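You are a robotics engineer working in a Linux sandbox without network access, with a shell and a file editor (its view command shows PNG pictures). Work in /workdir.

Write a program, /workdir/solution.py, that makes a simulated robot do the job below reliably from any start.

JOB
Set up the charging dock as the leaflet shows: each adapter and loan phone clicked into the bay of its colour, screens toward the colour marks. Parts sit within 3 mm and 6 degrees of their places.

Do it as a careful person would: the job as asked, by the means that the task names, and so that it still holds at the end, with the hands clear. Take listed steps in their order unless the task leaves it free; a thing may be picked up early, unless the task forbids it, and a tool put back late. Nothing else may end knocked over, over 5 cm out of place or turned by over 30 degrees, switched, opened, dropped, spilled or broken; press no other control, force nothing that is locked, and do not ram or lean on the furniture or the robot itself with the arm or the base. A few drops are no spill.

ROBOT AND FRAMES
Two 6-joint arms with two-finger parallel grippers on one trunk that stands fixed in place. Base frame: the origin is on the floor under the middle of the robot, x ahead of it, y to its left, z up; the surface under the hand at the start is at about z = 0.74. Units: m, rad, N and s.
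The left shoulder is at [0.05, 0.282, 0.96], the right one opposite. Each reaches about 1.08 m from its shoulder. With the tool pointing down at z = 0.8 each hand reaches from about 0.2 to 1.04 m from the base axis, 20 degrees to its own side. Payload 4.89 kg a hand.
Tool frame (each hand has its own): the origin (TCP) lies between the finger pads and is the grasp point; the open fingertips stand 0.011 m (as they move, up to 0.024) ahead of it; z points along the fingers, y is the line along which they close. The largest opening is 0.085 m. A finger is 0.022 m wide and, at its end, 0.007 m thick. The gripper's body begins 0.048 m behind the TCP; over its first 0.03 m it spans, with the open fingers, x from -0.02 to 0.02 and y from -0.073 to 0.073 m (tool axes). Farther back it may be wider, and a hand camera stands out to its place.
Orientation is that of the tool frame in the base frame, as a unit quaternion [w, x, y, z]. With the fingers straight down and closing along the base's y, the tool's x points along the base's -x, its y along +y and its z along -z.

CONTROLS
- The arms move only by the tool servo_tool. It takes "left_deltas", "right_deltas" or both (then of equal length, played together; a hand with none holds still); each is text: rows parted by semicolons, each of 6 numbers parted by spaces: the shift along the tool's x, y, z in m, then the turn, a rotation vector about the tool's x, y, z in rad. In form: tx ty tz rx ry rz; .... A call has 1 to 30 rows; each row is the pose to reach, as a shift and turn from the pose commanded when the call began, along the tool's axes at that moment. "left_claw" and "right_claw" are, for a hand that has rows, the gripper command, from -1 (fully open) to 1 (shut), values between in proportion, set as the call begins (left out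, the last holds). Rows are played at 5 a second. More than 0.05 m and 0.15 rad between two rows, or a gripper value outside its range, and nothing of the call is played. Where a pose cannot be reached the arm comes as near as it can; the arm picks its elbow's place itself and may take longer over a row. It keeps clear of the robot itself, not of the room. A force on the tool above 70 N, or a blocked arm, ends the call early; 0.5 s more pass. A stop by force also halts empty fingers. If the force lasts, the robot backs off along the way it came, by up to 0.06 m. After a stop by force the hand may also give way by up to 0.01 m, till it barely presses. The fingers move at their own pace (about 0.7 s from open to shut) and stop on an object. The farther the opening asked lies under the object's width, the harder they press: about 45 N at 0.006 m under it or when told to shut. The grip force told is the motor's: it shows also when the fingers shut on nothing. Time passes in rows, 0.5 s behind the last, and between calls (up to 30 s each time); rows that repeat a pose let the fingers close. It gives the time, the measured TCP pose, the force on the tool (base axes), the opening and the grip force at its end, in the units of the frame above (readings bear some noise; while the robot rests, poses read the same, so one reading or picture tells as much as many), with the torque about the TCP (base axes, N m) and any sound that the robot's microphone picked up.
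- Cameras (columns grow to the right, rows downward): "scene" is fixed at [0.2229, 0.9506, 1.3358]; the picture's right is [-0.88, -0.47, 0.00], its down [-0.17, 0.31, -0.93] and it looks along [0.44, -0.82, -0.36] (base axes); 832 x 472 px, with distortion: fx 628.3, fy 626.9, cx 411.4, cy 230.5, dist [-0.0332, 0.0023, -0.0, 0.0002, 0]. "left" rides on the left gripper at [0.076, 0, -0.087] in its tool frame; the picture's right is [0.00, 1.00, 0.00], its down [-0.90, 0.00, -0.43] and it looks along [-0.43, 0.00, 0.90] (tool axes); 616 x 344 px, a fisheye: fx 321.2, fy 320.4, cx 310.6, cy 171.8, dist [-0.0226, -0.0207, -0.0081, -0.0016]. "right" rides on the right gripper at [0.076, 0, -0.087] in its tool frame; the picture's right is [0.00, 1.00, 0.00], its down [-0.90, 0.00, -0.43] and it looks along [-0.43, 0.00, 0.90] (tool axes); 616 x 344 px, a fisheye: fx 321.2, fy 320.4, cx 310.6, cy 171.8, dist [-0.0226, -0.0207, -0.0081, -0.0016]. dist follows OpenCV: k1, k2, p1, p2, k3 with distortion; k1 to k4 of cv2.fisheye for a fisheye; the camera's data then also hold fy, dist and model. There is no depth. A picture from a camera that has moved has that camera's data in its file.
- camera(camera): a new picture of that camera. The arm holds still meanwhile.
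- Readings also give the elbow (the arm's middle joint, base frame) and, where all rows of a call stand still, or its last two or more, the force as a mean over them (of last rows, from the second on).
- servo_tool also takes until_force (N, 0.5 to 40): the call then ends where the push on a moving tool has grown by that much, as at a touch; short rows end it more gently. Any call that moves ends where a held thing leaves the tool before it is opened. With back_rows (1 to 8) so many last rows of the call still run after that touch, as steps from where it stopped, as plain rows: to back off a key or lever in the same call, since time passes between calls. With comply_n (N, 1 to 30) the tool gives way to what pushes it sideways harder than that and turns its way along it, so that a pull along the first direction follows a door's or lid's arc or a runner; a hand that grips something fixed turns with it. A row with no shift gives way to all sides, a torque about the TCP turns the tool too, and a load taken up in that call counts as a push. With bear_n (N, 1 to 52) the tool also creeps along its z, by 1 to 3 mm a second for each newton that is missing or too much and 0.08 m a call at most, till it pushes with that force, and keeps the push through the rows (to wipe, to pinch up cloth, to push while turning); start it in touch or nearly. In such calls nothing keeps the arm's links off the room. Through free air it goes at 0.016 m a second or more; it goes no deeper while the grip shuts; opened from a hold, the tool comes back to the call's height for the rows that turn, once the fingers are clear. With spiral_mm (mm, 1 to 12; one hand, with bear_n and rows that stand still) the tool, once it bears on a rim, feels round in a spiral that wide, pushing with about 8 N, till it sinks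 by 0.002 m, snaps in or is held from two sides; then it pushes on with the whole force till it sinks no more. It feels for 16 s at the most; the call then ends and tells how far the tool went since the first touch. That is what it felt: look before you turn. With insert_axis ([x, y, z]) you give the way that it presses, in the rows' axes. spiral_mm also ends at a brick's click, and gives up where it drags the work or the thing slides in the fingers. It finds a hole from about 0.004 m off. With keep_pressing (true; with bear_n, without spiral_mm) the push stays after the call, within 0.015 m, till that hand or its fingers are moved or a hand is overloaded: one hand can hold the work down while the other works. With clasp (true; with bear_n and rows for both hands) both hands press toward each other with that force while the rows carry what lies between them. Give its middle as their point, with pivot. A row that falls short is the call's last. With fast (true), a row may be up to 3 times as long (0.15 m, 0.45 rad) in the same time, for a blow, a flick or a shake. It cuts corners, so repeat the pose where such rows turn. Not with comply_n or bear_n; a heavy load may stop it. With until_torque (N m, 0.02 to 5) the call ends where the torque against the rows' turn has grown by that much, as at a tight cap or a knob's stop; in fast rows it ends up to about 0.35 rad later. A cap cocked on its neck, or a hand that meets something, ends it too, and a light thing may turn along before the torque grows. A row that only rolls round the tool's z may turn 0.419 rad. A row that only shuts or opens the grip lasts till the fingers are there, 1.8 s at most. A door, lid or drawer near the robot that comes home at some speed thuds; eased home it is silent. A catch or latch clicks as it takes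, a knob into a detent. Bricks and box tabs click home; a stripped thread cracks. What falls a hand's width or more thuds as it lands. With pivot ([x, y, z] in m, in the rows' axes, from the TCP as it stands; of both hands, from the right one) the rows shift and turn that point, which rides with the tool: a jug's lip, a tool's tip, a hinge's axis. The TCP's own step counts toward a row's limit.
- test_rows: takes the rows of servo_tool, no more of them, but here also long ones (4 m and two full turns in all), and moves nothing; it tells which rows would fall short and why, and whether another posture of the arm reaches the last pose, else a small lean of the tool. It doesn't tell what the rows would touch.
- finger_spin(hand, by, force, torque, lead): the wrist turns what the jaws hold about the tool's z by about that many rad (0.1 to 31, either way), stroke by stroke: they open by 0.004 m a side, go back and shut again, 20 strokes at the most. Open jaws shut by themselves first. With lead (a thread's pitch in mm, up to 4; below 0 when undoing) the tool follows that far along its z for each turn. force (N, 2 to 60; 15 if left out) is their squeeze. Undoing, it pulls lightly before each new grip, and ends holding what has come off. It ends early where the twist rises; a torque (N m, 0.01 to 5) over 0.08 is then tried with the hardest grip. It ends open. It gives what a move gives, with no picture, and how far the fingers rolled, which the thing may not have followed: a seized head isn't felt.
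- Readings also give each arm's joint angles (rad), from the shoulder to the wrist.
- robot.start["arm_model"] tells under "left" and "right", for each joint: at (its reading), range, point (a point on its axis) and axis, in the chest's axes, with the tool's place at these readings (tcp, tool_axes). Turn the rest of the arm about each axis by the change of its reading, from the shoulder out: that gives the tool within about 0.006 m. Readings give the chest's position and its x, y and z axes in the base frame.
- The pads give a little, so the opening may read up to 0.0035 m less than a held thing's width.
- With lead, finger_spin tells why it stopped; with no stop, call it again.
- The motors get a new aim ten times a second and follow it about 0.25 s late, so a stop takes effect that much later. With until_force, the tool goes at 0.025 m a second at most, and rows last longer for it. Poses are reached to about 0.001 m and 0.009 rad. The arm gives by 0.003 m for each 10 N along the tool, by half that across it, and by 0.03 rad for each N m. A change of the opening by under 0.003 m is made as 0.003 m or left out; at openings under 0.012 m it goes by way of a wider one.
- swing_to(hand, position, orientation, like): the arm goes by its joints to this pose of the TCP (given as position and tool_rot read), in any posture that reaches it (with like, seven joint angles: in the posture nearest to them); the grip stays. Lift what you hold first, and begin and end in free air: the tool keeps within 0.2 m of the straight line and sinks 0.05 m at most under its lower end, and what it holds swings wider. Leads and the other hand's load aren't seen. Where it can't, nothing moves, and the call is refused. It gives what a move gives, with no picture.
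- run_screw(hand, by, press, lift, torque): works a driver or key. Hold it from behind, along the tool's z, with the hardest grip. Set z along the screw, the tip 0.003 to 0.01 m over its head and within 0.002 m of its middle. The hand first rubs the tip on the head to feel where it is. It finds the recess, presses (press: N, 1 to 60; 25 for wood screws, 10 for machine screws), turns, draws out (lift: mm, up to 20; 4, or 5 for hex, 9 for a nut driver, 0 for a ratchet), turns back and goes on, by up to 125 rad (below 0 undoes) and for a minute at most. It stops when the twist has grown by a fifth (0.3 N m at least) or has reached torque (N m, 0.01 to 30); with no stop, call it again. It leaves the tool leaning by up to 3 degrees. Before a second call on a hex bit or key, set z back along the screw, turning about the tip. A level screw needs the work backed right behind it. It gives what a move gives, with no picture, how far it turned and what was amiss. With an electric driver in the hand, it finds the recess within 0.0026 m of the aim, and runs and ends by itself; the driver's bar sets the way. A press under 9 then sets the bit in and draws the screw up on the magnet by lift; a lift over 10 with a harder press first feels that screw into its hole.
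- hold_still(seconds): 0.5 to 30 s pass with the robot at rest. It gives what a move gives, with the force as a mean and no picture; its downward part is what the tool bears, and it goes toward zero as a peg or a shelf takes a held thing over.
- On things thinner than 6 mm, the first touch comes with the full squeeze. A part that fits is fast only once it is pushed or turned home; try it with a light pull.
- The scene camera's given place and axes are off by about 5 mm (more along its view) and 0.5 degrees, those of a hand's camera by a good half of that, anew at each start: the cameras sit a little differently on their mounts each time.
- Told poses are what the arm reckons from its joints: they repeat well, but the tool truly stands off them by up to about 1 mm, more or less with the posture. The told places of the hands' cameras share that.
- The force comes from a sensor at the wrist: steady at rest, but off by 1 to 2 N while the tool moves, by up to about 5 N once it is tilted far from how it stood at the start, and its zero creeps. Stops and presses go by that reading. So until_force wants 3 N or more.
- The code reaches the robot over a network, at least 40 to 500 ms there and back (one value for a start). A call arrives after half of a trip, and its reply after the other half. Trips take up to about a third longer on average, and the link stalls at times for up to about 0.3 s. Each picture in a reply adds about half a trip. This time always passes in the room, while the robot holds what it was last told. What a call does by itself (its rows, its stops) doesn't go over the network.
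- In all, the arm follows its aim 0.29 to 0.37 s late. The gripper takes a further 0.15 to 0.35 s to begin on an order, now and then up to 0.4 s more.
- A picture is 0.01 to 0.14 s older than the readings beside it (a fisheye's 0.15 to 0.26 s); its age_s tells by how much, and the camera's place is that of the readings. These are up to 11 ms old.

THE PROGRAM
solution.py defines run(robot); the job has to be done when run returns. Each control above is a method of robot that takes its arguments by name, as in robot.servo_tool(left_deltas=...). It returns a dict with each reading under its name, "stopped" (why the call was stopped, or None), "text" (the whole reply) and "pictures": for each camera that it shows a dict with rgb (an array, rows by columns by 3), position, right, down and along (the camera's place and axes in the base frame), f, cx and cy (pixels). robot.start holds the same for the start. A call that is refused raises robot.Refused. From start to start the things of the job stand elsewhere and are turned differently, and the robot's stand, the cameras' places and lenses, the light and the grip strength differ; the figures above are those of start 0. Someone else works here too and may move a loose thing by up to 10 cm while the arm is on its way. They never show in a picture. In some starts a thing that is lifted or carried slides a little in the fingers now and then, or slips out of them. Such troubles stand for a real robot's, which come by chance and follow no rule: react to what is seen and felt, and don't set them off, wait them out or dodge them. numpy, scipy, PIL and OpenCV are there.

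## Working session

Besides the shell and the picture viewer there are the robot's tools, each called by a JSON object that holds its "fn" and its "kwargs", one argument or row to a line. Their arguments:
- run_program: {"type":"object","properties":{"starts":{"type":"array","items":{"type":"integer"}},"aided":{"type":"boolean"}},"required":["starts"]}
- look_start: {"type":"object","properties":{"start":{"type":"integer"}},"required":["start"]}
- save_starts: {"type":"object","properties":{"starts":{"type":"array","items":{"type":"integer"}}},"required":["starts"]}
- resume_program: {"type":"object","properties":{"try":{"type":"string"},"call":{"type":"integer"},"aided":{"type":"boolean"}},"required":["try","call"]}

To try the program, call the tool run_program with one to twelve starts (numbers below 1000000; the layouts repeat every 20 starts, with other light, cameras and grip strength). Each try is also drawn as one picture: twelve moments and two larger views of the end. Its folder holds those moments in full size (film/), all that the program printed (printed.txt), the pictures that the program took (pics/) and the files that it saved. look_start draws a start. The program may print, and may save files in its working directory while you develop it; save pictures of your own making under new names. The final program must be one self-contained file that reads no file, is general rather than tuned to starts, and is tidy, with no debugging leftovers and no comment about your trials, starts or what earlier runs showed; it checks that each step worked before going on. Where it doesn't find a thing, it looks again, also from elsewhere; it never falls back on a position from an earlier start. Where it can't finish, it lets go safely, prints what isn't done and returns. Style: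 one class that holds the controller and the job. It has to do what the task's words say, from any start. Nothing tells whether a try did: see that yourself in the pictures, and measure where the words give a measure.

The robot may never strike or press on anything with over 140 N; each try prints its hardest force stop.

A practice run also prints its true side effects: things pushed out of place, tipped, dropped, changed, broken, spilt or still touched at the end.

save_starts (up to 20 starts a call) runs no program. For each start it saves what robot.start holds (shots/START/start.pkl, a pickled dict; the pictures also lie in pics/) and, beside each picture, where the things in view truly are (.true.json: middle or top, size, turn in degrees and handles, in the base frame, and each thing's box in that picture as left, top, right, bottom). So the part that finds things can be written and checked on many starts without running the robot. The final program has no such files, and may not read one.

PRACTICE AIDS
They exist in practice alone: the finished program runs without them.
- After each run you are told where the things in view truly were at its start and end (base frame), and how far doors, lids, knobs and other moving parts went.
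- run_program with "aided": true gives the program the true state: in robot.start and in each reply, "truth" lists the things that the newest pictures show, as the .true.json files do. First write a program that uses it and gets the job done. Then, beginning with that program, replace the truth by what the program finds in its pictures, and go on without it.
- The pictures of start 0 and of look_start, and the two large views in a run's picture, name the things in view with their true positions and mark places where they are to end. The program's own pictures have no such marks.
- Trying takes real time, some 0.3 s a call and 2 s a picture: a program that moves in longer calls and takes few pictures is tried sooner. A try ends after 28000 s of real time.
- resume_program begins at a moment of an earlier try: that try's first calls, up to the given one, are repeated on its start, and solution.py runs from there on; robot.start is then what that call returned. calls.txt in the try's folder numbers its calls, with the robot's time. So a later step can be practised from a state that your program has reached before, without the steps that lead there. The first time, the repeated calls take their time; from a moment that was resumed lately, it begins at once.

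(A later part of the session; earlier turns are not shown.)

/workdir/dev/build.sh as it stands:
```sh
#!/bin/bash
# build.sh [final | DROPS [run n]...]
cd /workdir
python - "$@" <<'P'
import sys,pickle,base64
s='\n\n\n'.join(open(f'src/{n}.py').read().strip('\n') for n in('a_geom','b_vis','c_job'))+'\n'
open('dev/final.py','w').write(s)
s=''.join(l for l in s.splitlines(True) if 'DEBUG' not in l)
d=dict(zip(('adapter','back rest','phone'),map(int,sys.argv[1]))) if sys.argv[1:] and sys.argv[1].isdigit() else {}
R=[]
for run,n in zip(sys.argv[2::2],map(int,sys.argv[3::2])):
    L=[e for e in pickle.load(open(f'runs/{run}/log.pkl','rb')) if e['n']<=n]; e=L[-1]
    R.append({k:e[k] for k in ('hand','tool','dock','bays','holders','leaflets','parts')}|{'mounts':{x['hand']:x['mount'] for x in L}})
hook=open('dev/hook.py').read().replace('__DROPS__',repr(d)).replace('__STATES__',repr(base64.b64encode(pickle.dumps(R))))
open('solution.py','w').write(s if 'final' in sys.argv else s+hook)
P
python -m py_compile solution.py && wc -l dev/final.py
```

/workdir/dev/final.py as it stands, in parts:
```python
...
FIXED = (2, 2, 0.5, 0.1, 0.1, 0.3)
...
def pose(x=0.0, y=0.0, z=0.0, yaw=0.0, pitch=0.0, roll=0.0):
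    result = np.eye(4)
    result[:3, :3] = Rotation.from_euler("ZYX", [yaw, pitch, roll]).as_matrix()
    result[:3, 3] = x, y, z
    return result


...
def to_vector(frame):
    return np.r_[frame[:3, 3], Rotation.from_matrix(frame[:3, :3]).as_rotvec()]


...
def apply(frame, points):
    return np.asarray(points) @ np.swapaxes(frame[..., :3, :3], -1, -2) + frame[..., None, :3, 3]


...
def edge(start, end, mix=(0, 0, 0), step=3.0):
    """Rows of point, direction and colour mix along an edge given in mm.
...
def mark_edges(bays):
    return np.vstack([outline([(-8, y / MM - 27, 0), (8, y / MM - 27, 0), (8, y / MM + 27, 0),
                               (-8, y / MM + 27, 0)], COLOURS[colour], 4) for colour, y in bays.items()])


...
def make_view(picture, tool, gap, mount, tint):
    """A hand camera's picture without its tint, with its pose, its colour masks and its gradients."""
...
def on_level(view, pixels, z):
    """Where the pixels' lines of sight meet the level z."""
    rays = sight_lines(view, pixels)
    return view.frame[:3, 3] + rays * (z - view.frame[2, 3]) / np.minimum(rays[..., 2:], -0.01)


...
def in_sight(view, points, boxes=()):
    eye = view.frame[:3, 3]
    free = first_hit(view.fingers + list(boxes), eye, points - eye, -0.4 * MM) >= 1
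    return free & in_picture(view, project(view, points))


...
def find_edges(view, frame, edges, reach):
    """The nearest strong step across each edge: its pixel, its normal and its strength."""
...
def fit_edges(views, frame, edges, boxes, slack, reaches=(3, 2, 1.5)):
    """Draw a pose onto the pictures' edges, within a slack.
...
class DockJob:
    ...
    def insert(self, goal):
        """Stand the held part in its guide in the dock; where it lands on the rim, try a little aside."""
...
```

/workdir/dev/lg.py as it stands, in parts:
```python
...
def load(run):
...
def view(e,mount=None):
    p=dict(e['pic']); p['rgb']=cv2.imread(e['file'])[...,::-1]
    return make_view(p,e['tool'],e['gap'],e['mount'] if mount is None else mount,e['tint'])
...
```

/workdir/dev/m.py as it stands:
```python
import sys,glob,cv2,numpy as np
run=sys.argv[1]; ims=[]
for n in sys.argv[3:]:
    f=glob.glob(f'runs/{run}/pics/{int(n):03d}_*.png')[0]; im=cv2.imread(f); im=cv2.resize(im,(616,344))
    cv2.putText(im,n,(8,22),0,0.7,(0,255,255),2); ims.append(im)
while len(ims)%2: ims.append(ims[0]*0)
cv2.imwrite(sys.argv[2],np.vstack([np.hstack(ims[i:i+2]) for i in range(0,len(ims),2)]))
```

```bash
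cd /workdir && dev/build.sh final && cmp solution.py dev/solution_20of20.py && for r in 028_start46 028_start57 028_start27; do echo == $r; grep -n "Setback\|PLAN\|CHANGED\|LOSE" runs/$r/printed.txt | cut -c1-170; done
```

```text
1564 dev/final.py
== 028_start46
72:== PLAN yellow adapter left w 26 gap 32 bite 8.6 cost 4.65 tilts 30 30  0.2s
111:== PLAN red adapter left w 10 gap 22 bite 10.8 cost 3.72 tilts 0 0 VIA [-75.   0. -14.  -0.   0.  -0.] 1.7s
134:== PLAN red adapter left w 26 gap 38 bite 9.5 cost 0.43 tilts 0 0  0.1s
170:== PLAN green adapter left w 26 gap 38 bite 5.0 cost 7.05 tilts 15 15 VIA [-75.   0. -14.  -0.   0.  -0.] 2.0s
194:== PLAN green adapter left w 26 gap 38 bite 9.5 cost 0.43 tilts 0 0  0.1s
230:== PLAN white adapter right w 10 gap 22 bite 11.0 cost 3.83 tilts 0 0 VIA [-75.   0. -14.  -0.   0.  -0.] 1.7s
256:== PLAN white adapter right w 26 gap 38 bite 9.5 cost 0.65 tilts 0 0  0.1s
292:== PLAN back rest left w 48 gap 60 bite 11.0 cost 1.62 tilts 21 20  0.3s
330:== PLAN back rest right w 48 gap 60 bite 11.0 cost 1.35 tilts 31 30  0.1s
368:== PLAN back rest right w 48 gap 60 bite 11.0 cost 1.02 tilts 21 20  0.0s
415:== PLAN back rest right w 48 gap 60 bite 11.0 cost 1.01 tilts 21 20  0.0s
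452:== PLAN green phone left w 58 gap 70 bite 11.0 cost 0.45 tilts 10 10  0.3s
483:== PLAN red phone left w 58 gap 70 bite 10.7 cost 0.11 tilts 0 0  0.0s
513:== PLAN white phone left w 58 gap 70 bite 11.0 cost 0.44 tilts 10 10  0.0s
544:== PLAN yellow phone left w 58 gap 70 bite 10.7 cost 0.10 tilts 0 0  0.0s
== 028_start57
76:== PLAN white adapter right w 26 gap 38 bite 9.5 cost 0.44 tilts 0 0  0.2s
113:== PLAN red adapter right w 26 gap 38 bite 8.6 cost 2.10 tilts 30 30  0.1s
152:== NOPLAN yellow adapter 3.6s
153:== PLAN yellow adapter right w 8 gap 20 bite 4.6 cost 3.44 tilts 0 0 VIA [-75.  -0. -14.  -0.  -0. -71.] 2.4s
175:   LOSE yellow adapter had to be laid down anew q 0.90 TRUE [ 0.5  0.  45. ] 0/0
176:Setback: the yellow adapter had to be laid down anew.
205:== PLAN yellow adapter right w 26 gap 38 bite 9.5 cost 0.62 tilts 0 0  0.1s
242:== PLAN green adapter right w 26 gap 38 bite 8.0 cost 5.32 tilts 0 0 VIA [-75.   0. -14.  -0.   0.   0.] 1.7s
254:   LOSE green adapter slipped out of the fingers q 0.88 TRUE [ -0.6  -0.8 -45.6] 0/0
255:Setback: the green adapter slipped out of the fingers.
285:== PLAN green adapter right w 26 gap 38 bite 8.8 cost 5.16 tilts 0 0 VIA [ -68.    5.   -9.  107.   34. -107.] 3.1s
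300:   LOSE green adapter slipped out of the fingers q 0.88 TRUE [ 26.3 -14.1  -0.5] 90/90
301:Setback: the green adapter slipped out of the fingers.
332:== NOPLAN green adapter 1.6s
333:== PLAN green adapter right w 17 gap 29 bite 5.7 cost 3.06 tilts 0 0 VIA [-75.  -9.  -1. -90.  -0.   0.] 1.4s
355:   LOSE green adapter had to be laid down anew q 0.80 TRUE [-0.5 -0.3 44. ] 89/90
356:Setback: the green adapter had to be laid down anew.
385:== PLAN green adapter right w 10 gap 22 bite 9.3 cost 5.45 tilts 45 45 VIA [-75.   0. -14.  -0.   0.   0.] 1.4s
410:== PLAN green adapter right w 26 gap 38 bite 9.5 cost 0.48 tilts 0 0  0.1s
446:== PLAN back rest right w 48 gap 60 bite 11.0 cost 0.55 tilts 11 10  0.3s
482:== PLAN back rest right w 48 gap 60 bite 10.8 cost 0.22 tilts 1 0  0.0s
518:== PLAN back rest right w 48 gap 60 bite 10.8 cost 0.22 tilts 1 0  0.0s
555:== PLAN back rest right w 48 gap 60 bite 10.8 cost 0.22 tilts 1 0  0.1s
592:== PLAN green phone left w 58 gap 70 bite 11.0 cost 0.58 tilts 10 10  0.3s
622:== PLAN red phone left w 58 gap 70 bite 10.7 cost 0.26 tilts 0 0  0.0s
652:== PLAN white phone left w 58 gap 70 bite 10.9 cost 1.28 tilts 30 30  0.0s
683:== PLAN yellow phone left w 58 gap 70 bite 10.7 cost 0.29 tilts 0 0  0.0s
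== 028_start27
69:== PLAN green adapter right w 26 gap 38 bite 9.5 cost 0.62 tilts 0 0  0.2s
104:== PLAN white adapter left w 26 gap 32 bite 8.6 cost 4.64 tilts 30 30  0.1s
121:   LOSE white adapter slipped out of the fingers q 0.94 TRUE [-22.5  66.1 -32.7] 0/20
122:Setback: the white adapter slipped out of the fingers.
152:== PLAN white adapter right w 26 gap 38 bite 1.7 cost 11.79 tilts 30 60 VIA [-75.  40. -14.   0.   0.   0.] 1.5s
177:== PLAN red adapter left w 26 gap 38 bite 9.5 cost 0.77 tilts 0 0  0.1s
213:== PLAN white adapter left w 26 gap 38 bite 9.5 cost 0.45 tilts 0 0  0.1s
249:== PLAN yellow adapter left w 26 gap 38 bite 8.0 cost 3.93 tilts 0 0 VIA [-75.   0. -14.   0.   0.   0.] 2.6s
273:== PLAN yellow adapter left w 26 gap 38 bite 9.5 cost 0.49 tilts 0 0  0.1s
309:== PLAN back rest right w 48 gap 60 bite 10.8 cost 0.28 tilts 1 0  0.3s
346:== PLAN back rest right w 48 gap 60 bite 10.8 cost 0.29 tilts 1 0  0.1s
382:== PLAN back rest right w 48 gap 60 bite 10.8 cost 0.30 tilts 1 0  0.1s
418:== PLAN back rest right w 48 gap 60 bite 11.0 cost 0.97 tilts 21 20  0.1s
455:== PLAN green phone left w 58 gap 70 bite 10.7 cost 0.18 tilts 0 0  0.2s
485:== PLAN red phone left w 58 gap 70 bite 10.7 cost 0.20 tilts 0 0  0.0s
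515:== PLAN white phone left w 58 gap 70 bite 10.7 cost 0.21 tilts 0 0  0.0s
555:== PLAN yellow phone left w 58 gap 70 bite 10.7 cost 0.23 tilts 0 0  0.0s
```

```bash
cd /workdir && sed -n 168,184p runs/028_start46/printed.txt | cut -c1-200; grep -n "mount" runs/028_start46/printed.txt; ls runs/027_start57/pics | grep png | sed -n 28,62p | tr '\n' ' '; python dev/m.py 027_start46 dev/b.png 288 323 326 330 333 340; sed -n 140,165p runs/027_start46/calls.txt | tr '\n' ';'
```

```text
#138 travel l  [0.723, 0.1389, 1.0528] [0.9, 0.0, -0.2] 0.0148   
#139 pic left ['has_changed', 'overview']
== PLAN green adapter left w 26 gap 38 bite 5.0 cost 7.05 tilts 15 15 VIA [-75.   0. -14.  -0.   0.  -0.] 2.0s
#140 open_to l {'left_claw': 0.10588235294117643} [0.7233, 0.139, 1.0526] [0.8, 0.3, 0.2] 0.038   
#141 travel l  [0.8093, -0.0105, 0.8206] [1.6, -0.2, 0.5] 0.038   
#142 pic left ['pick', 'see_part']
   see_part green adapter [ 0.6  0.3 -0.  -0.  -0.  -0.3] q 0.90 TRUE [-0.8  0.4  0. ] 0/0
#143 pick l  [0.8072, -0.0104, 0.8102] [1.5, -0.2, 0.1] 0.038   
#144 pick l {'until_force': 5} [0.8081, -0.0113, 0.7763] [1.5, -0.7, 0.4] 0.038   
#145 pic left ['pick', 'see_part']
   see_part green adapter [-0.1  0.3  0.  -0.  -0.   0.5] q 0.76 TRUE [-1.   0.7  0. ] 0/0
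#146 pick l  [0.8074, -0.0121, 0.7753] [0.5, -0.5, 0.2] 0.038   
#147 open_to l {'left_claw': 0.6705882352941176} [0.8081, -0.012, 0.7766] [1.1, -1.0, 1.8] 0.026   
#148 pick l {'until_force': 15} [0.8077, -0.0117, 0.8201] [0.7, -0.4, -0.1] 0.026   TRUE [-0.7 -0.1  0.5] 0/0
#149 pic left ['carry', 'pick']
   see_held green adapter [ 0.4  0.   0.   0.  -0.  -0. ] [0.79 0.69]
#150 travel l  [0.7832, 0.0798, 0.816] [-0.3, -0.6, 0.3] 0.026   TRUE [0.1 0.1 0.2] 7/8
20:   mount [-0.69  1.79  5.07 -0.11  0.02 -0.07] [839.24 100.97 754.     0.08  -0.     0.14]
38:   mount [ 1.18  3.06  1.54  0.13 -0.27 -0.09] [839.89  99.64 754.01   0.03  -0.01   0.01]
076_right.png 079_right.png 082_right.png 084_right.png 088_right.png 093_right.png 097_right.png 101_right.png 104_right.png 106_right.png 113_right.png 121_right.png 125_right.png 129_right.png 133_right.png 137_right.png 139_right.png 146_right.png 159_right.png 161_right.png 163_right.png 165_right.png 168_left.png 171_left.png 173_left.png 175_left.png 177_left.png 180_left.png 182_left.png 191_left.png 193_left.png 195_left.png 202_left.png 209_left.png 215_right.png 140 253.2 s servo_tool;141 253.3 s camera;142 254.5 s servo_tool;143 257.0 s servo_tool;144 258.2 s servo_tool;145 259.9 s servo_tool;146 264.0 s servo_tool;147 265.8 s servo_tool;148 265.9 s camera;149 267.6 s servo_tool;150 267.6 s camera;151 269.8 s servo_tool;152 269.8 s camera;153 271.5 s servo_tool;154 271.6 s camera;155 274.5 s servo_tool;156 277.4 s servo_tool;157 277.5 s camera;158 279.2 s servo_tool;159 279.2 s camera;160 281.4 s servo_tool;161 281.4 s camera;162 282.9 s servo_tool;163 283.0 s camera;164 289.7 s servo_tool;165 289.8 s camera;
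```

View /workdir/dev/b.png

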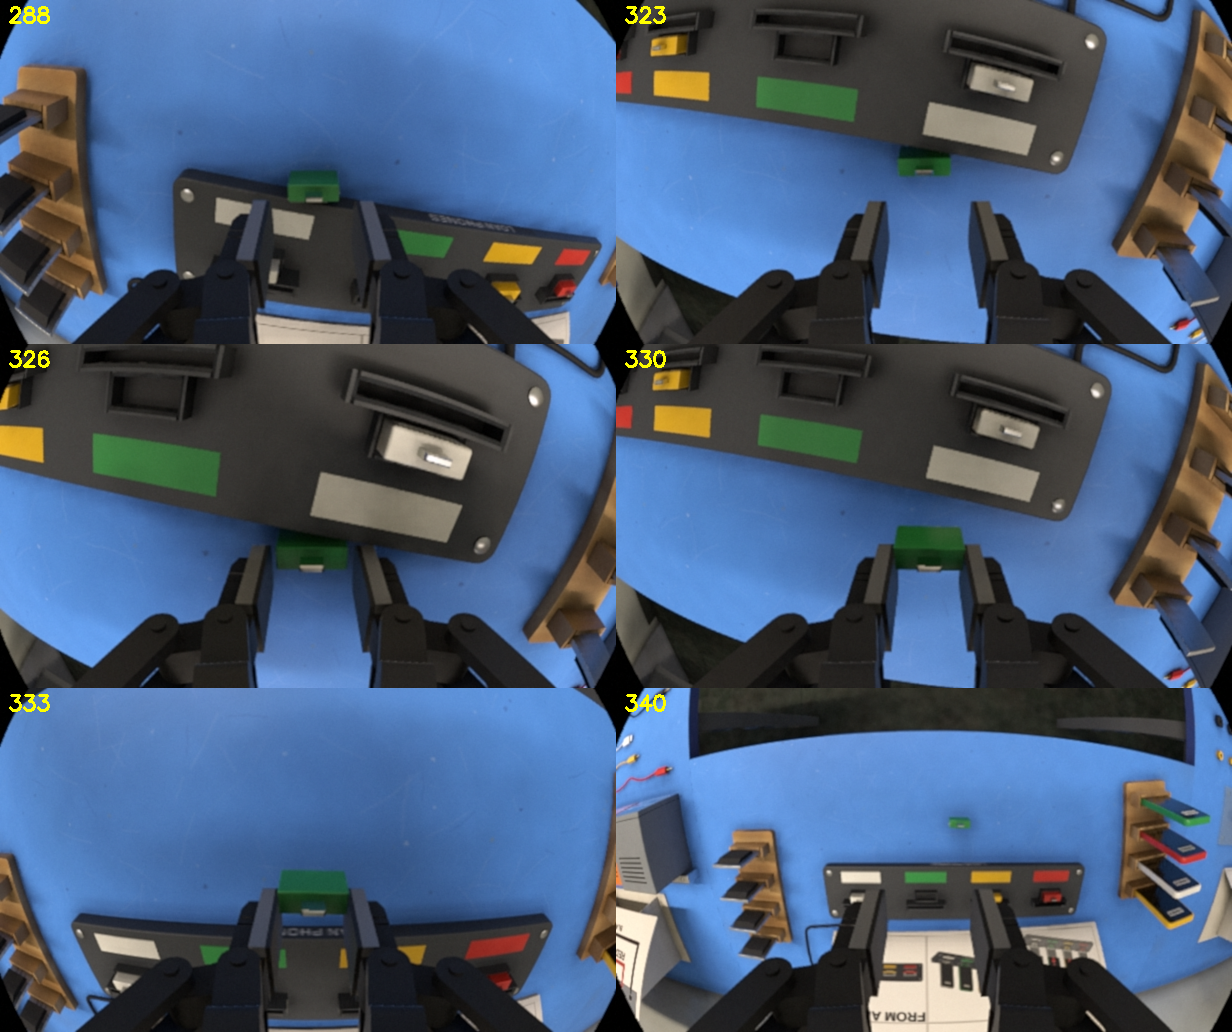

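```bash
cd /workdir && cat runs/027_start46/pics/326_right.json; echo; cat > dev/t50.py <<'E'
import sys,json,pickle,glob; sys.path.insert(0,'dev')
from final import *
from PIL import Image
def edges_of(view,dock):
    out={}
    for name,e,ax in (('front',edge((-15,-170,0),(-15,170,0),step=6),0),('back',edge((69,-170,0),(69,170,0),step=6),0),
                      ('right',edge((-5,-186,0),(59,-186,0),step=4),1),('left',edge((-5,186,0),(59,186,0),step=4),1)):
        eye=(inv(dock)@view.frame)[:3,3]; c=e[0,ax]
        if (eye[ax]-c)*np.sign(c)>-0.005: continue
        e=e[in_sight(view,apply(dock,e[:,:3]))&(norm(e[:,:3]-eye,axis=1)<0.27)]
        if len(e)<6: continue
        px,n,peak=find_edges(view,dock,e,6)
        p=apply(inv(dock),on_level(view,px[peak>20],dock[2,3]))
        if len(p)>5: out[name]=(round(np.median(p[:,ax])*1000,1),len(p))
    return out
L=pickle.load(open('runs/028_start46/log.pkl','rb')); mounts={e['hand']:e['mount'] for e in L}; dock=L[-1]['dock']; bays=L[-1]['bays']
for n in (205,239,242,246,323,326,330,63,65,68,72,76,81,233,235):
    f=glob.glob(f'runs/027_start46/pics/{n:03d}_*.png')[0]; hand=f.split('_')[-1][:-4]
    p=json.load(open(f[:-4]+'.json')); p['rgb']=np.array(Image.open(f).convert('RGB'))
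    v=make_view(p,pose(z=5),0.05,mounts[hand],np.ones(3))
    d,q,c=fit_edges([v],dock,mark_edges(bays),[],FIXED,(5,3,1.5))
    print(n,hand,round(q,2),c,(to_vector(inv(dock)@d)[:3]*1000).round(1),{k:(float(a),b) for k,(a,b) in edges_of(v,d).items()})
E
python dev/t50.py; python dev/m.py 027_start57 dev/a.png 125 129 133 137 139 146 191 193
```

```text
{"position": [0.8835, 0.0054, 0.8581], "right": [0.2152, -0.9766, -0.0059], "down": [-0.877, -0.1958, 0.4389], "along": [-0.4298, -0.0893, -0.8986], "f": 321.2, "cx": 310.6, "cy": 171.8, "fy": 320.4, "dist": [-0.0226, -0.0207, -0.0081, -0.0016], "model": "fisheye", "age_s": 0.192}
205 left 1.0 108 [-0.2 -0.2  0.7] {'front': (-15.2, 45), 'right': (-185.3, 16)}
239 right 1.0 20 [-0.6  0.9  0.1] {'front': (-15.2, 7)}
242 right 1.0 20 [-0.4  0.9  0.2] {'front': (-15.0, 7)}
246 right 1.0 20 [-0.3  0.7  0.1] {'front': (-15.2, 7)}
323 right 1.0 108 [-0.2  0.6  0.2] {'front': (-15.2, 35), 'right': (-184.8, 16)}
326 right 1.0 88 [-0.3  0.8  0.3] {'front': (-15.0, 21), 'right': (-184.6, 16)}
330 right 1.0 108 [-0.4  0.8  0.4] {'front': (-15.2, 36), 'right': (-184.9, 16)}
63 left 1.0 72 [0.1 0.1 0.5] {'back': (66.8, 35), 'right': (-184.5, 7)}
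65 left 0.99 144 [-0.4  0.4  0.5] {'back': (66.8, 25), 'right': (-183.9, 14)}
68 left 0.99 144 [-0.7 -0.2  0.5] {'back': (66.7, 19)}
72 right 1.0 21 [-0.5  1.   0.1] {'right': (-184.5, 16)}
76 right 1.0 97 [-1.   0.6  0.3] {'back': (67.2, 10)}
81 right 1.0 144 [-0.7  0.9  0.5] {}
233 right 1.0 144 [-0.9  1.3  0.4] {'back': (66.9, 9), 'right': (-184.8, 11)}
235 right 1.0 144 [-1.1  0.5  0.8] {'back': (66.6, 22)}
```

View /workdir/dev/a.png

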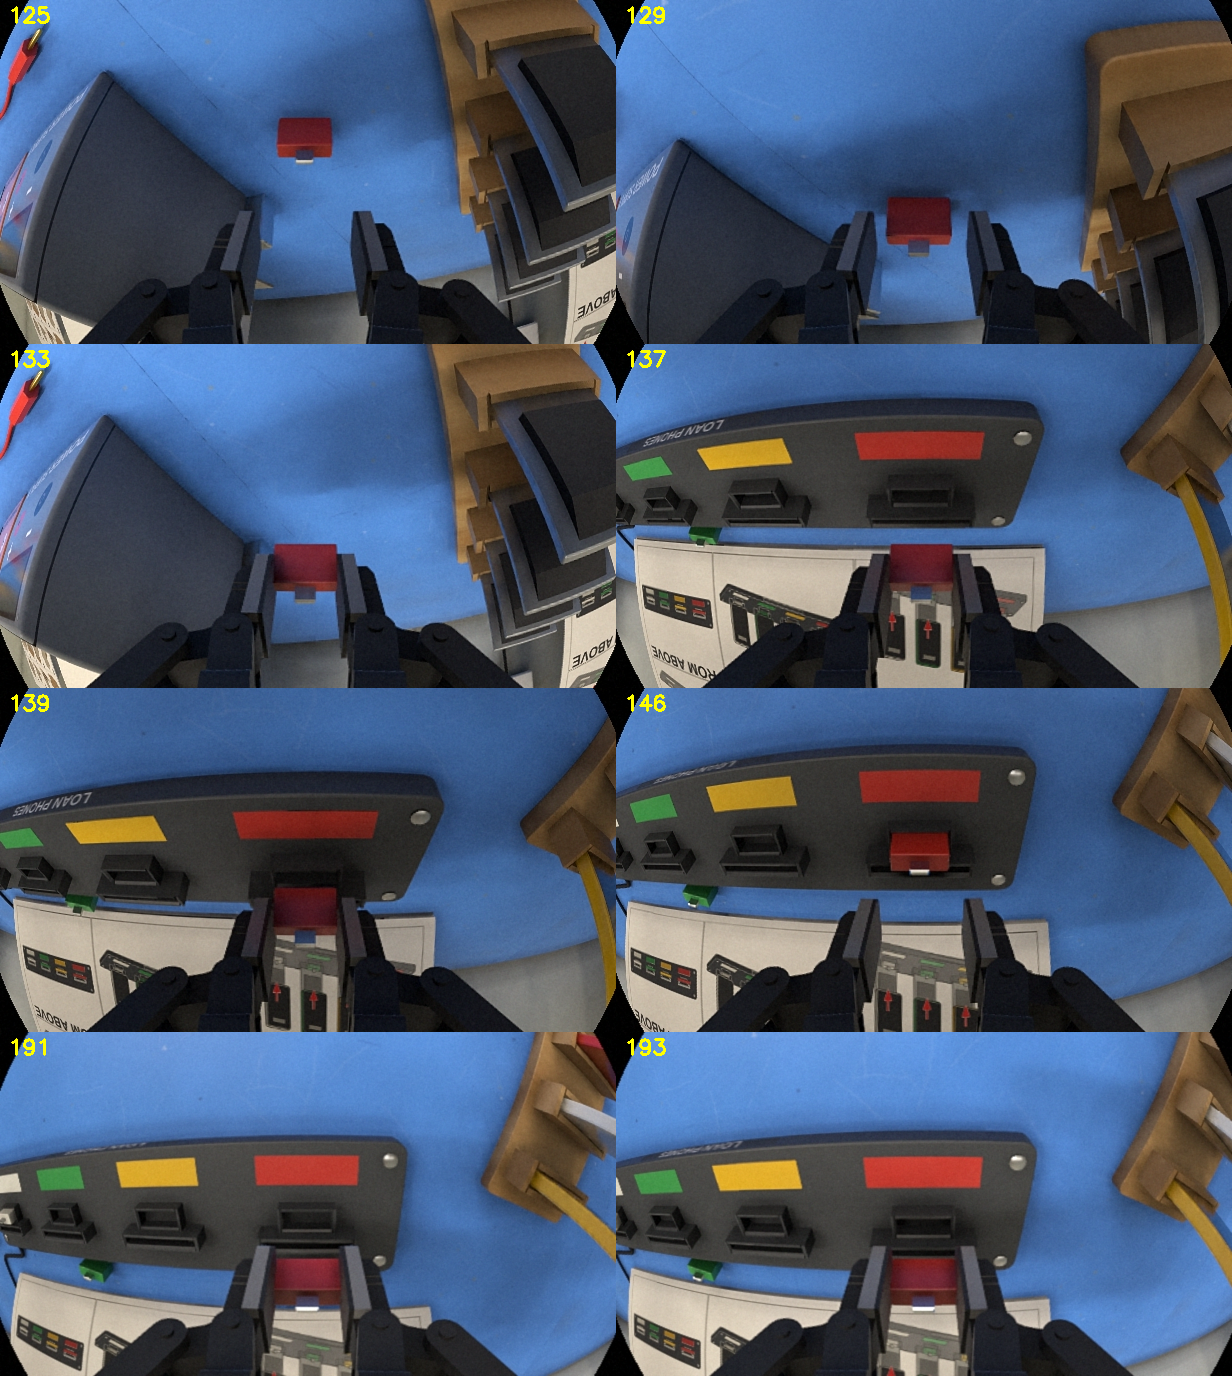

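{"fn": "run_program", "kwargs": {
  "starts": [4817,90306,271840,555012,13579,640211,7723,308015,999987,42002],
  "aided": false
}}

```text
start 4817: the program ran to its end; ended at 1120 s after 606 calls; force stops 0; side effects: none; picture: runs/029_start4817/film.png
truly, at the start (base frame, m): back rest middle [0.691, -0.318, 0.79], turned -90.0 degrees; back rest middle [0.739, -0.318, 0.79], turned -90.0 degrees; back rest middle [0.787, -0.319, 0.79], turned -90.0 degrees; back rest middle [0.835, -0.319, 0.79], turned -90.0 degrees; charging adapter middle [0.733, -0.426, 0.752], turned -115.0 degrees; loan phone middle [0.701, 0.267, 0.814], turned -108.0 degrees; charging adapter middle [0.822, -0.246, 0.752], turned 20.0 degrees; loan phone middle [0.792, 0.236, 0.814], turned -108.0 degrees; charging adapter middle [0.868, -0.088, 0.752], turned 78.0 degrees; loan phone middle [0.656, 0.282, 0.814], turned -108.0 degrees; charging adapter middle [0.725, -0.209, 0.752], turned 18.0 degrees; loan phone middle [0.747, 0.252, 0.814], turned -108.0 degrees; power supply middle [0.715, -0.555, 0.795], turned -90.0 degrees; phone holder middle [0.724, 0.259, 0.757], turned -108.0 degrees; red plug middle [0.606, -0.524, 0.746], turned 0.0 degrees; back rest holder middle [0.767, -0.319, 0.757], turned -90.0 degrees
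truly, at the end (base frame, m): back rest middle [0.825, 0.082, 0.792], turned -90.0 degrees; back rest middle [0.825, -0.006, 0.792], turned -90.0 degrees; back rest middle [0.825, -0.094, 0.792], turned -90.0 degrees; back rest middle [0.825, -0.182, 0.792], turned -90.0 degrees; charging adapter middle [0.815, 0.082, 0.766], turned -90.0 degrees; loan phone middle [0.815, 0.082, 0.834], turned -90.0 degrees; charging adapter middle [0.815, -0.006, 0.766], turned 90.0 degrees; loan phone middle [0.815, -0.006, 0.834], turned -90.0 degrees; charging adapter middle [0.815, -0.094, 0.766], turned -90.0 degrees; loan phone middle [0.815, -0.094, 0.834], turned -89.0 degrees; charging adapter middle [0.815, -0.182, 0.766], turned 90.0 degrees; loan phone middle [0.815, -0.182, 0.834], turned -89.0 degrees; thumb nut middle [0.49, 0.446, 0.747], turned -90.0 degrees; thumb nut middle [0.49, 0.504, 0.747], turned -90.0 degrees; rubber buffer middle [0.56, 0.446, 0.745], turned -90.0 degrees; black plug middle [0.461, -0.536, 0.746], turned 0.0 degrees
Setback: the red adapter slipped out of the fingers.
Setback: the back rest slipped out of the fingers.
Setback: the back rest is upside down.
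The dock is set up.

start 90306: the program ran to its end; ended at 737 s after 426 calls; force stops 0; side effects: none; picture: runs/029_start90306/film.png
truly, at the start (base frame, m): back rest middle [0.79, -0.193, 0.79], turned -92.0 degrees; back rest middle [0.838, -0.195, 0.79], turned -92.0 degrees; back rest middle [0.886, -0.196, 0.79], turned -92.0 degrees; back rest middle [0.934, -0.198, 0.79], turned -92.0 degrees; charging adapter middle [0.807, 0.099, 0.752], turned -165.0 degrees; loan phone middle [0.762, 0.39, 0.814], turned -80.0 degrees; charging adapter middle [0.793, 0.157, 0.752], turned -167.0 degrees; loan phone middle [0.857, 0.406, 0.814], turned -80.0 degrees; charging adapter middle [0.815, -0.009, 0.752], turned 102.0 degrees; loan phone middle [0.715, 0.382, 0.814], turned -80.0 degrees; charging adapter middle [0.859, -0.123, 0.752], turned -104.0 degrees; loan phone middle [0.81, 0.398, 0.814], turned -80.0 degrees; phone holder middle [0.786, 0.394, 0.757], turned -80.0 degrees; black plug middle [0.511, -0.386, 0.746], turned 0.0 degrees; red plug middle [0.656, -0.374, 0.746], turned 0.0 degrees
truly, at the end (base frame, m): back rest middle [0.875, 0.232, 0.792], turned -90.0 degrees; back rest middle [0.875, 0.144, 0.792], turned -90.0 degrees; back rest middle [0.875, 0.056, 0.792], turned -90.0 degrees; back rest middle [0.875, -0.032, 0.792], turned -90.0 degrees; charging adapter middle [0.865, 0.232, 0.766], turned -90.0 degrees; loan phone middle [0.865, 0.232, 0.834], turned -91.0 degrees; charging adapter middle [0.865, 0.144, 0.766], turned -90.0 degrees; loan phone middle [0.866, 0.144, 0.834], turned -90.0 degrees; charging adapter middle [0.865, 0.056, 0.766], turned -90.0 degrees; loan phone middle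 [0.866, 0.056, 0.834], turned -90.0 degrees; charging adapter middle [0.865, -0.032, 0.766], turned 90.0 degrees; loan phone middle [0.865, -0.032, 0.834], turned -90.0 degrees; black plug middle [0.511, -0.386, 0.746], turned 0.0 degrees; white plug middle [0.566, -0.518, 0.744], turned 0.0 degrees; yellow plug middle [0.611, -0.484, 0.746], turned 0.0 degrees; red plug middle [0.656, -0.374, 0.746], turned 0.0 degrees
The dock is set up.

start 271840: the program ran to its end; ended at 737 s after 443 calls; force stops 0; side effects: none; picture: runs/029_start271840/film.png
truly, at the start (base frame, m): back rest middle [0.724, -0.241, 0.79], turned -117.0 degrees; back rest middle [0.767, -0.263, 0.79], turned -117.0 degrees; back rest middle [0.81, -0.285, 0.79], turned -117.0 degrees; back rest middle [0.853, -0.307, 0.79], turned -117.0 degrees; charging adapter middle [0.747, -0.006, 0.752], turned 159.0 degrees; loan phone middle [0.815, 0.24, 0.814], turned -82.0 degrees; charging adapter middle [0.776, 0.143, 0.752], turned -119.0 degrees; loan phone middle [0.909, 0.254, 0.814], turned -82.0 degrees; charging adapter middle [0.744, -0.109, 0.752], turned -102.0 degrees; loan phone middle [0.767, 0.233, 0.814], turned -82.0 degrees; charging adapter middle [0.811, -0.072, 0.752], turned 57.0 degrees; loan phone middle [0.862, 0.247, 0.814], turned -82.0 degrees; rubber buffer middle [0.61, 0.446, 0.745], turned -90.0 degrees; thumb nut middle [0.54, 0.446, 0.747], turned -90.0 degrees; rubber buffer middle [0.61, 0.504, 0.745], turned -90.0 degrees; thumb nut middle [0.54, 0.504, 0.747], turned -90.0 degrees
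truly, at the end (base frame, m): back rest middle [0.874, 0.082, 0.792], turned -90.0 degrees; back rest middle [0.875, -0.006, 0.792], turned -90.0 degrees; back rest middle [0.875, -0.094, 0.792], turned -90.0 degrees; back rest middle [0.875, -0.182, 0.792], turned -90.0 degrees; charging adapter middle [0.865, 0.082, 0.766], turned -90.0 degrees; loan phone middle [0.865, 0.082, 0.834], turned -90.0 degrees; charging adapter middle [0.865, -0.006, 0.766], turned -90.0 degrees; loan phone middle [0.865, -0.006, 0.834], turned -90.0 degrees; charging adapter middle [0.865, -0.094, 0.766], turned 90.0 degrees; loan phone middle [0.865, -0.094, 0.834], turned -89.0 degrees; charging adapter middle [0.865, -0.182, 0.766], turned -90.0 degrees; loan phone middle [0.865, -0.182, 0.834], turned -90.0 degrees; thumb nut middle [0.54, 0.446, 0.747], turned -90.0 degrees; thumb nut middle [0.54, 0.504, 0.747], turned -90.0 degrees; black plug middle [0.511, -0.536, 0.746], turned 0.0 degrees; rubber buffer middle [0.61, 0.446, 0.745], turned -90.0 degrees
Setback: the yellow adapter did not click home.
The dock is set up.

start 555012: the program ran to its end; ended at 702 s after 400 calls; force stops 0; side effects: none; picture: runs/029_start555012/film.png
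truly, at the start (base frame, m): back rest middle [0.675, -0.254, 0.79], turned -102.0 degrees; back rest middle [0.722, -0.263, 0.79], turned -102.0 degrees; back rest middle [0.769, -0.273, 0.79], turned -102.0 degrees; back rest middle [0.816, -0.283, 0.79], turned -102.0 degrees; charging adapter middle [0.721, 0.0, 0.752], turned -11.0 degrees; loan phone middle [0.71, 0.269, 0.814], turned -72.0 degrees; charging adapter middle [0.648, -0.048, 0.752], turned 159.0 degrees; loan phone middle [0.801, 0.298, 0.814], turned -72.0 degrees; charging adapter middle [0.706, -0.048, 0.752], turned -71.0 degrees; loan phone middle [0.664, 0.254, 0.814], turned -72.0 degrees; charging adapter middle [0.759, -0.11, 0.752], turned -180.0 degrees; loan phone middle [0.755, 0.284, 0.814], turned -72.0 degrees; power supply middle [0.715, -0.505, 0.795], turned -90.0 degrees; red plug middle [0.606, -0.474, 0.746], turned 0.0 degrees; phone holder middle [0.733, 0.276, 0.757], turned -72.0 degrees; back rest holder middle [0.748, -0.269, 0.757], turned -102.0 degrees
truly, at the end (base frame, m): back rest middle [0.825, 0.132, 0.792], turned -90.0 degrees; back rest middle [0.825, 0.044, 0.792], turned -90.0 degrees; back rest middle [0.825, -0.044, 0.792], turned -91.0 degrees; back rest middle [0.824, -0.132, 0.792], turned -90.0 degrees; charging adapter middle [0.815, 0.132, 0.766], turned 90.0 degrees; loan phone middle [0.815, 0.132, 0.834], turned -90.0 degrees; charging adapter middle [0.815, 0.044, 0.766], turned -90.0 degrees; loan phone middle [0.815, 0.044, 0.834], turned -90.0 degrees; charging adapter middle [0.815, -0.044, 0.766], turned 90.0 degrees; loan phone middle [0.815, -0.044, 0.834], turned -90.0 degrees; charging adapter middle [0.815, -0.132, 0.766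], turned -90.0 degrees; loan phone middle [0.815, -0.132, 0.834], turned -89.0 degrees; black plug middle [0.461, -0.486, 0.746], turned 0.0 degrees; thumb nut middle [0.49, 0.496, 0.747], turned -90.0 degrees; rubber buffer middle [0.56, 0.496, 0.745], turned -90.0 degrees; red plug middle [0.606, -0.474, 0.746], turned 0.0 degrees
The dock is set up.

start 13579: the program ran to its end; ended at 813 s after 398 calls; force stops 0; side effects: none; picture: runs/029_start13579/film.png
truly, at the start (base frame, m): back rest middle [0.556, -0.329, 0.79], turned -90.0 degrees; back rest middle [0.604, -0.329, 0.79], turned -90.0 degrees; back rest middle [0.652, -0.329, 0.79], turned -90.0 degrees; back rest middle [0.7, -0.329, 0.79], turned -90.0 degrees; charging adapter middle [0.554, -0.08, 0.752], turned -110.0 degrees; loan phone middle [0.712, 0.31, 0.814], turned -74.0 degrees; charging adapter middle [0.569, 0.169, 0.752], turned -170.0 degrees; loan phone middle [0.804, 0.336, 0.814], turned -74.0 degrees; charging adapter middle [0.597, -0.179, 0.752], turned 7.0 degrees; loan phone middle [0.665, 0.297, 0.814], turned -74.0 degrees; charging adapter middle [0.594, 0.059, 0.752], turned -143.0 degrees; loan phone middle [0.758, 0.323, 0.814], turned -74.0 degrees; back rest holder middle [0.632, -0.329, 0.757], turned -90.0 degrees; power supply middle [0.565, -0.505, 0.795], turned -90.0 degrees; phone holder middle [0.735, 0.317, 0.757], turned -74.0 degrees; red plug middle [0.456, -0.474, 0.746], turned 0.0 degrees
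truly, at the end (base frame, m): back rest middle [0.675, 0.132, 0.792], turned -90.0 degrees; back rest middle [0.674, 0.044, 0.792], turned -90.0 degrees; back rest middle [0.675, -0.044, 0.792], turned -90.0 degrees; back rest middle [0.675, -0.132, 0.792], turned -90.0 degrees; charging adapter middle [0.665, 0.132, 0.766], turned 90.0 degrees; loan phone middle [0.666, 0.132, 0.834], turned -90.0 degrees; charging adapter middle [0.665, 0.044, 0.766], turned -90.0 degrees; loan phone middle [0.665, 0.044, 0.834], turned -90.0 degrees; charging adapter middle [0.665, -0.044, 0.766], turned 90.0 degrees; loan phone middle [0.665, -0.044, 0.834], turned -90.0 degrees; charging adapter middle [0.665, -0.132, 0.766], turned 89.0 degrees; loan phone middle [0.665, -0.132, 0.834], turned -90.0 degrees; power supply middle [0.565, -0.505, 0.795], turned -90.0 degrees; red plug middle [0.456, -0.474, 0.746], turned 0.0 degrees; rubber buffer middle [0.41, 0.496, 0.745], turned -90.0 degrees; thumb nut middle [0.34, 0.496, 0.747], turned -90.0 degrees
The dock is set up.

start 640211: the program ran to its end; ended at 1177 s after 567 calls; force stops 0; side effects: none; picture: runs/029_start640211/film.png
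truly, at the start (base frame, m): back rest middle [0.708, -0.373, 0.79], turned -102.0 degrees; back rest middle [0.755, -0.383, 0.79], turned -102.0 degrees; back rest middle [0.802, -0.393, 0.79], turned -102.0 degrees; back rest middle [0.848, -0.404, 0.79], turned -102.0 degrees; charging adapter middle [0.695, -0.284, 0.752], turned -123.0 degrees; loan phone middle [0.771, 0.137, 0.814], turned -53.0 degrees; charging adapter middle [0.964, 0.258, 0.752], turned -126.0 degrees; loan phone middle [0.848, 0.195, 0.814], turned -53.0 degrees; charging adapter middle [0.783, -0.044, 0.752], turned -14.0 degrees; loan phone middle [0.733, 0.108, 0.814], turned -53.0 degrees; charging adapter middle [0.714, 0.278, 0.752], turned 54.0 degrees; loan phone middle [0.81, 0.166, 0.814], turned -53.0 degrees; back rest holder middle [0.781, -0.389, 0.757], turned -102.0 degrees; thumb nut middle [0.54, 0.396, 0.747], turned -90.0 degrees; rubber buffer middle [0.61, 0.396, 0.745], turned -90.0 degrees; phone holder middle [0.79, 0.152, 0.757], turned -53.0 degrees
truly, at the end (base frame, m): back rest middle [0.875, 0.032, 0.792], turned -90.0 degrees; back rest middle [0.874, -0.056, 0.792], turned -90.0 degrees; back rest middle [0.874, -0.144, 0.792], turned -90.0 degrees; back rest middle [0.874, -0.232, 0.792], turned -90.0 degrees; charging adapter middle [0.865, 0.032, 0.766], turned -90.0 degrees; loan phone middle [0.865, 0.032, 0.834], turned -90.0 degrees; charging adapter middle [0.865, -0.056, 0.766], turned -90.0 degrees; loan phone middle [0.865, -0.056, 0.834], turned -90.0 degrees; charging adapter middle [0.865, -0.144, 0.766], turned 90.0 degrees; loan phone middle [0.865, -0.144, 0.834], turned -90.0 degrees; charging adapter middle [0.865, -0.232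, 0.766], turned 90.0 degrees; loan phone middle [0.865, -0.232, 0.834], turned -90.0 degrees; thumb nut middle [0.54, 0.396, 0.747], turned -90.0 degrees; thumb nut middle [0.54, 0.454, 0.747], turned -90.0 degrees; thumb nut middle [0.54, 0.512, 0.747], turned -90.0 degrees; rubber buffer middle [0.61, 0.396, 0.745], turned -90.0 degrees
Setback: the white adapter slipped out of the fingers.
Setback: the back rest slipped out of the fingers.
Setback: the back rest slipped out of the fingers.
The dock is set up.

start 7723: the program ran to its end; ended at 1252 s after 573 calls; force stops 0; side effects: none; picture: runs/029_start7723/film.png
truly, at the start (base frame, m): back rest middle [0.67, -0.339, 0.79], turned -109.0 degrees; back rest middle [0.716, -0.355, 0.79], turned -109.0 degrees; back rest middle [0.761, -0.371, 0.79], turned -109.0 degrees; back rest middle [0.807, -0.386, 0.79], turned -109.0 degrees; charging adapter middle [0.586, -0.217, 0.752], turned -72.0 degrees; loan phone middle [0.64, 0.205, 0.814], turned -80.0 degrees; charging adapter middle [0.527, 0.105, 0.752], turned -108.0 degrees; loan phone middle [0.734, 0.222, 0.814], turned -80.0 degrees; charging adapter middle [0.647, 0.0, 0.752], turned -112.0 degrees; loan phone middle [0.592, 0.196, 0.814], turned -80.0 degrees; charging adapter middle [0.614, 0.318, 0.752], turned -144.0 degrees; loan phone middle [0.687, 0.213, 0.814], turned -80.0 degrees; phone holder middle [0.663, 0.209, 0.757], turned -80.0 degrees; back rest holder middle [0.742, -0.364, 0.757], turned -109.0 degrees; power supply middle [0.615, -0.555, 0.795], turned -90.0 degrees; red plug middle [0.506, -0.524, 0.746], turned 0.0 degrees
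truly, at the end (base frame, m): back rest middle [0.725, 0.082, 0.792], turned -90.0 degrees; back rest middle [0.725, -0.006, 0.792], turned -90.0 degrees; back rest middle [0.725, -0.094, 0.792], turned -90.0 degrees; back rest middle [0.724, -0.182, 0.792], turned -90.0 degrees; charging adapter middle [0.715, 0.082, 0.766], turned -90.0 degrees; loan phone middle [0.715, 0.082, 0.834], turned -90.0 degrees; charging adapter middle [0.715, -0.006, 0.766], turned 90.0 degrees; loan phone middle [0.715, -0.006, 0.834], turned -89.0 degrees; charging adapter middle [0.715, -0.094, 0.766], turned 91.0 degrees; loan phone middle [0.715, -0.094, 0.834], turned -90.0 degrees; charging adapter middle [0.715, -0.182, 0.766], turned -90.0 degrees; loan phone middle [0.715, -0.182, 0.834], turned -90.0 degrees; thumb nut middle [0.39, 0.446, 0.747], turned -90.0 degrees; rubber buffer middle [0.46, 0.446, 0.745], turned -90.0 degrees; thumb nut middle [0.39, 0.504, 0.747], turned -90.0 degrees; rubber buffer middle [0.46, 0.504, 0.745], turned -90.0 degrees
Setback: the green adapter slipped out of the fingers.
Setback: the back rest slipped out of the fingers.
Setback: the back rest is upside down.
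The dock is set up.

start 308015: the program ran to its end; ended at 865 s after 426 calls; force stops 0; side effects: none; picture: runs/029_start308015/film.png
truly, at the start (base frame, m): back rest middle [0.724, -0.175, 0.79], turned -99.0 degrees; back rest middle [0.771, -0.182, 0.79], turned -99.0 degrees; back rest middle [0.819, -0.19, 0.79], turned -99.0 degrees; back rest middle [0.866, -0.197, 0.79], turned -99.0 degrees; charging adapter middle [0.756, 0.073, 0.752], turned 75.0 degrees; loan phone middle [0.797, 0.304, 0.814], turned -86.0 degrees; charging adapter middle [0.968, 0.412, 0.752], turned -18.0 degrees; loan phone middle [0.893, 0.311, 0.814], turned -86.0 degrees; charging adapter middle [0.724, 0.015, 0.752], turned 124.0 degrees; loan phone middle [0.749, 0.301, 0.814], turned -86.0 degrees; charging adapter middle [0.794, 0.139, 0.752], turned -71.0 degrees; loan phone middle [0.845, 0.307, 0.814], turned -86.0 degrees; thumb nut middle [0.54, 0.546, 0.747], turned -90.0 degrees; rubber buffer middle [0.61, 0.546, 0.745], turned -90.0 degrees; red plug middle [0.656, -0.424, 0.746], turned 0.0 degrees; thumb nut middle [0.54, 0.604, 0.747], turned -90.0 degrees
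truly, at the end (base frame, m): back rest middle [0.875, 0.182, 0.792], turned -90.0 degrees; back rest middle [0.875, 0.094, 0.792], turned -90.0 degrees; back rest middle [0.875, 0.006, 0.792], turned -90.0 degrees; back rest middle [0.874, -0.082, 0.792], turned -90.0 degrees; charging adapter middle [0.865, 0.182, 0.766], turned 90.0 degrees; loan phone middle [0.865, 0.182, 0.834], turned -90.0 degrees; charging adapter middle [0.865, 0.094, 0.766], turned 90.0 degrees; loan phone middle [0.865, 0.094, 0.834], turned -89.0 degrees; charging adapter middle [0.865, 0.006, 0.766], turned -90.0 degrees; loan phone middle [0.865, 0.006, 0.834], turned -89.0 degrees; charging adapter middle [0.865, -0.082, 0.766], turned 90.0 degrees; loan phone middle [0.865, -0.082, 0.834], turned -90.0 degrees; black plug middle [0.511, -0.436, 0.746], turned 0.0 degrees; thumb nut middle [0.54, 0.546, 0.747], turned -90.0 degrees; white plug middle [0.566, -0.568, 0.744], turned 0.0 degrees; red plug middle [0.656, -0.424, 0.746], turned 0.0 degrees
Setback: the green phone slipped out of the fingers.
The dock is set up.

start 999987: the program ran to its end; ended at 631 s after 382 calls; force stops 0; side effects: none; picture: runs/029_start999987/film.png
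truly, at the start (base frame, m): back rest middle [0.567, -0.252, 0.79], turned -83.0 degrees; back rest middle [0.615, -0.246, 0.79], turned -83.0 degrees; back rest middle [0.663, -0.241, 0.79], turned -83.0 degrees; back rest middle [0.71, -0.235, 0.79], turned -83.0 degrees; charging adapter middle [0.561, 0.009, 0.752], turned -144.0 degrees; loan phone middle [0.587, 0.37, 0.814], turned -118.0 degrees; charging adapter middle [0.719, 0.098, 0.752], turned 88.0 degrees; loan phone middle [0.672, 0.325, 0.814], turned -118.0 degrees; charging adapter middle [0.475, -0.116, 0.752], turned -20.0 degrees; loan phone middle [0.545, 0.393, 0.814], turned -118.0 degrees; charging adapter middle [0.52, 0.018, 0.752], turned -52.0 degrees; loan phone middle [0.63, 0.348, 0.814], turned -118.0 degrees; power supply middle [0.565, -0.455, 0.795], turned -90.0 degrees; back rest holder middle [0.642, -0.243, 0.757], turned -83.0 degrees; phone holder middle [0.609, 0.359, 0.757], turned -118.0 degrees; red plug middle [0.456, -0.424, 0.746], turned 0.0 degrees
truly, at the end (base frame, m): back rest middle [0.675, 0.182, 0.792], turned -90.0 degrees; back rest middle [0.675, 0.094, 0.792], turned -90.0 degrees; back rest middle [0.675, 0.006, 0.792], turned -90.0 degrees; back rest middle [0.674, -0.082, 0.792], turned -90.0 degrees; charging adapter middle [0.665, 0.182, 0.766], turned 90.0 degrees; loan phone middle [0.665, 0.182, 0.834], turned -89.0 degrees; charging adapter middle [0.665, 0.094, 0.766], turned -90.0 degrees; loan phone middle [0.665, 0.094, 0.834], turned -88.0 degrees; charging adapter middle [0.665, 0.006, 0.766], turned 90.0 degrees; loan phone middle [0.665, 0.006, 0.834], turned -90.0 degrees; charging adapter middle [0.665, -0.082, 0.766],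 turned 90.0 degrees; loan phone middle [0.665, -0.082, 0.834], turned -90.0 degrees; power supply middle [0.565, -0.455, 0.795], turned -90.0 degrees; red plug middle [0.456, -0.424, 0.746], turned 0.0 degrees; black plug middle [0.311, -0.436, 0.746], turned 0.0 degrees; yellow plug middle [0.411, -0.534, 0.746], turned 0.0 degrees
The dock is set up.

start 42002: the program ran to its end; ended at 743 s after 400 calls; force stops 0; side effects: none; picture: runs/029_start42002/film.png
truly, at the start (base frame, m): back rest middle [0.609, -0.264, 0.79], turned -83.0 degrees; back rest middle [0.657, -0.258, 0.79], turned -83.0 degrees; back rest middle [0.705, -0.252, 0.79], turned -83.0 degrees; back rest middle [0.752, -0.246, 0.79], turned -83.0 degrees; charging adapter middle [0.597, -0.014, 0.752], turned -152.0 degrees; loan phone middle [0.648, 0.322, 0.814], turned -102.0 degrees; charging adapter middle [0.892, 0.337, 0.752], turned 68.0 degrees; loan phone middle [0.742, 0.302, 0.814], turned -102.0 degrees; charging adapter middle [0.672, 0.026, 0.752], turned 132.0 degrees; loan phone middle [0.601, 0.331, 0.814], turned -102.0 degrees; charging adapter middle [0.647, 0.068, 0.752], turned 152.0 degrees; loan phone middle [0.695, 0.312, 0.814], turned -102.0 degrees; phone holder middle [0.671, 0.317, 0.757], turned -102.0 degrees; back rest holder middle [0.684, -0.254, 0.757], turned -83.0 degrees; power supply middle [0.665, -0.455, 0.795], turned -90.0 degrees; rubber buffer middle [0.51, 0.546, 0.745], turned -90.0 degrees
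truly, at the end (base frame, m): back rest middle [0.775, 0.182, 0.792], turned -90.0 degrees; back rest middle [0.774, 0.094, 0.792], turned -90.0 degrees; back rest middle [0.775, 0.006, 0.792], turned -90.0 degrees; back rest middle [0.775, -0.082, 0.792], turned -90.0 degrees; charging adapter middle [0.765, 0.182, 0.766], turned -90.0 degrees; loan phone middle [0.765, 0.182, 0.834], turned -89.0 degrees; charging adapter middle [0.765, 0.094, 0.766], turned 90.0 degrees; loan phone middle [0.765, 0.094, 0.834], turned -90.0 degrees; charging adapter middle [0.765, 0.006, 0.766], turned -90.0 degrees; loan phone middle [0.765, 0.006, 0.834], turned -90.0 degrees; charging adapter middle [0.765, -0.082, 0.766], turned -90.0 degrees; loan phone middle [0.765, -0.082, 0.834], turned -89.0 degrees; black plug middle [0.411, -0.436, 0.746], turned 0.0 degrees; red plug middle [0.556, -0.424, 0.746], turned 0.0 degrees; yellow plug middle [0.511, -0.534, 0.746], turned 0.0 degrees; rubber buffer middle [0.51, 0.546, 0.745], turned -90.0 degrees
Setback: there is no free way for the left hand.
The dock is set up.
```

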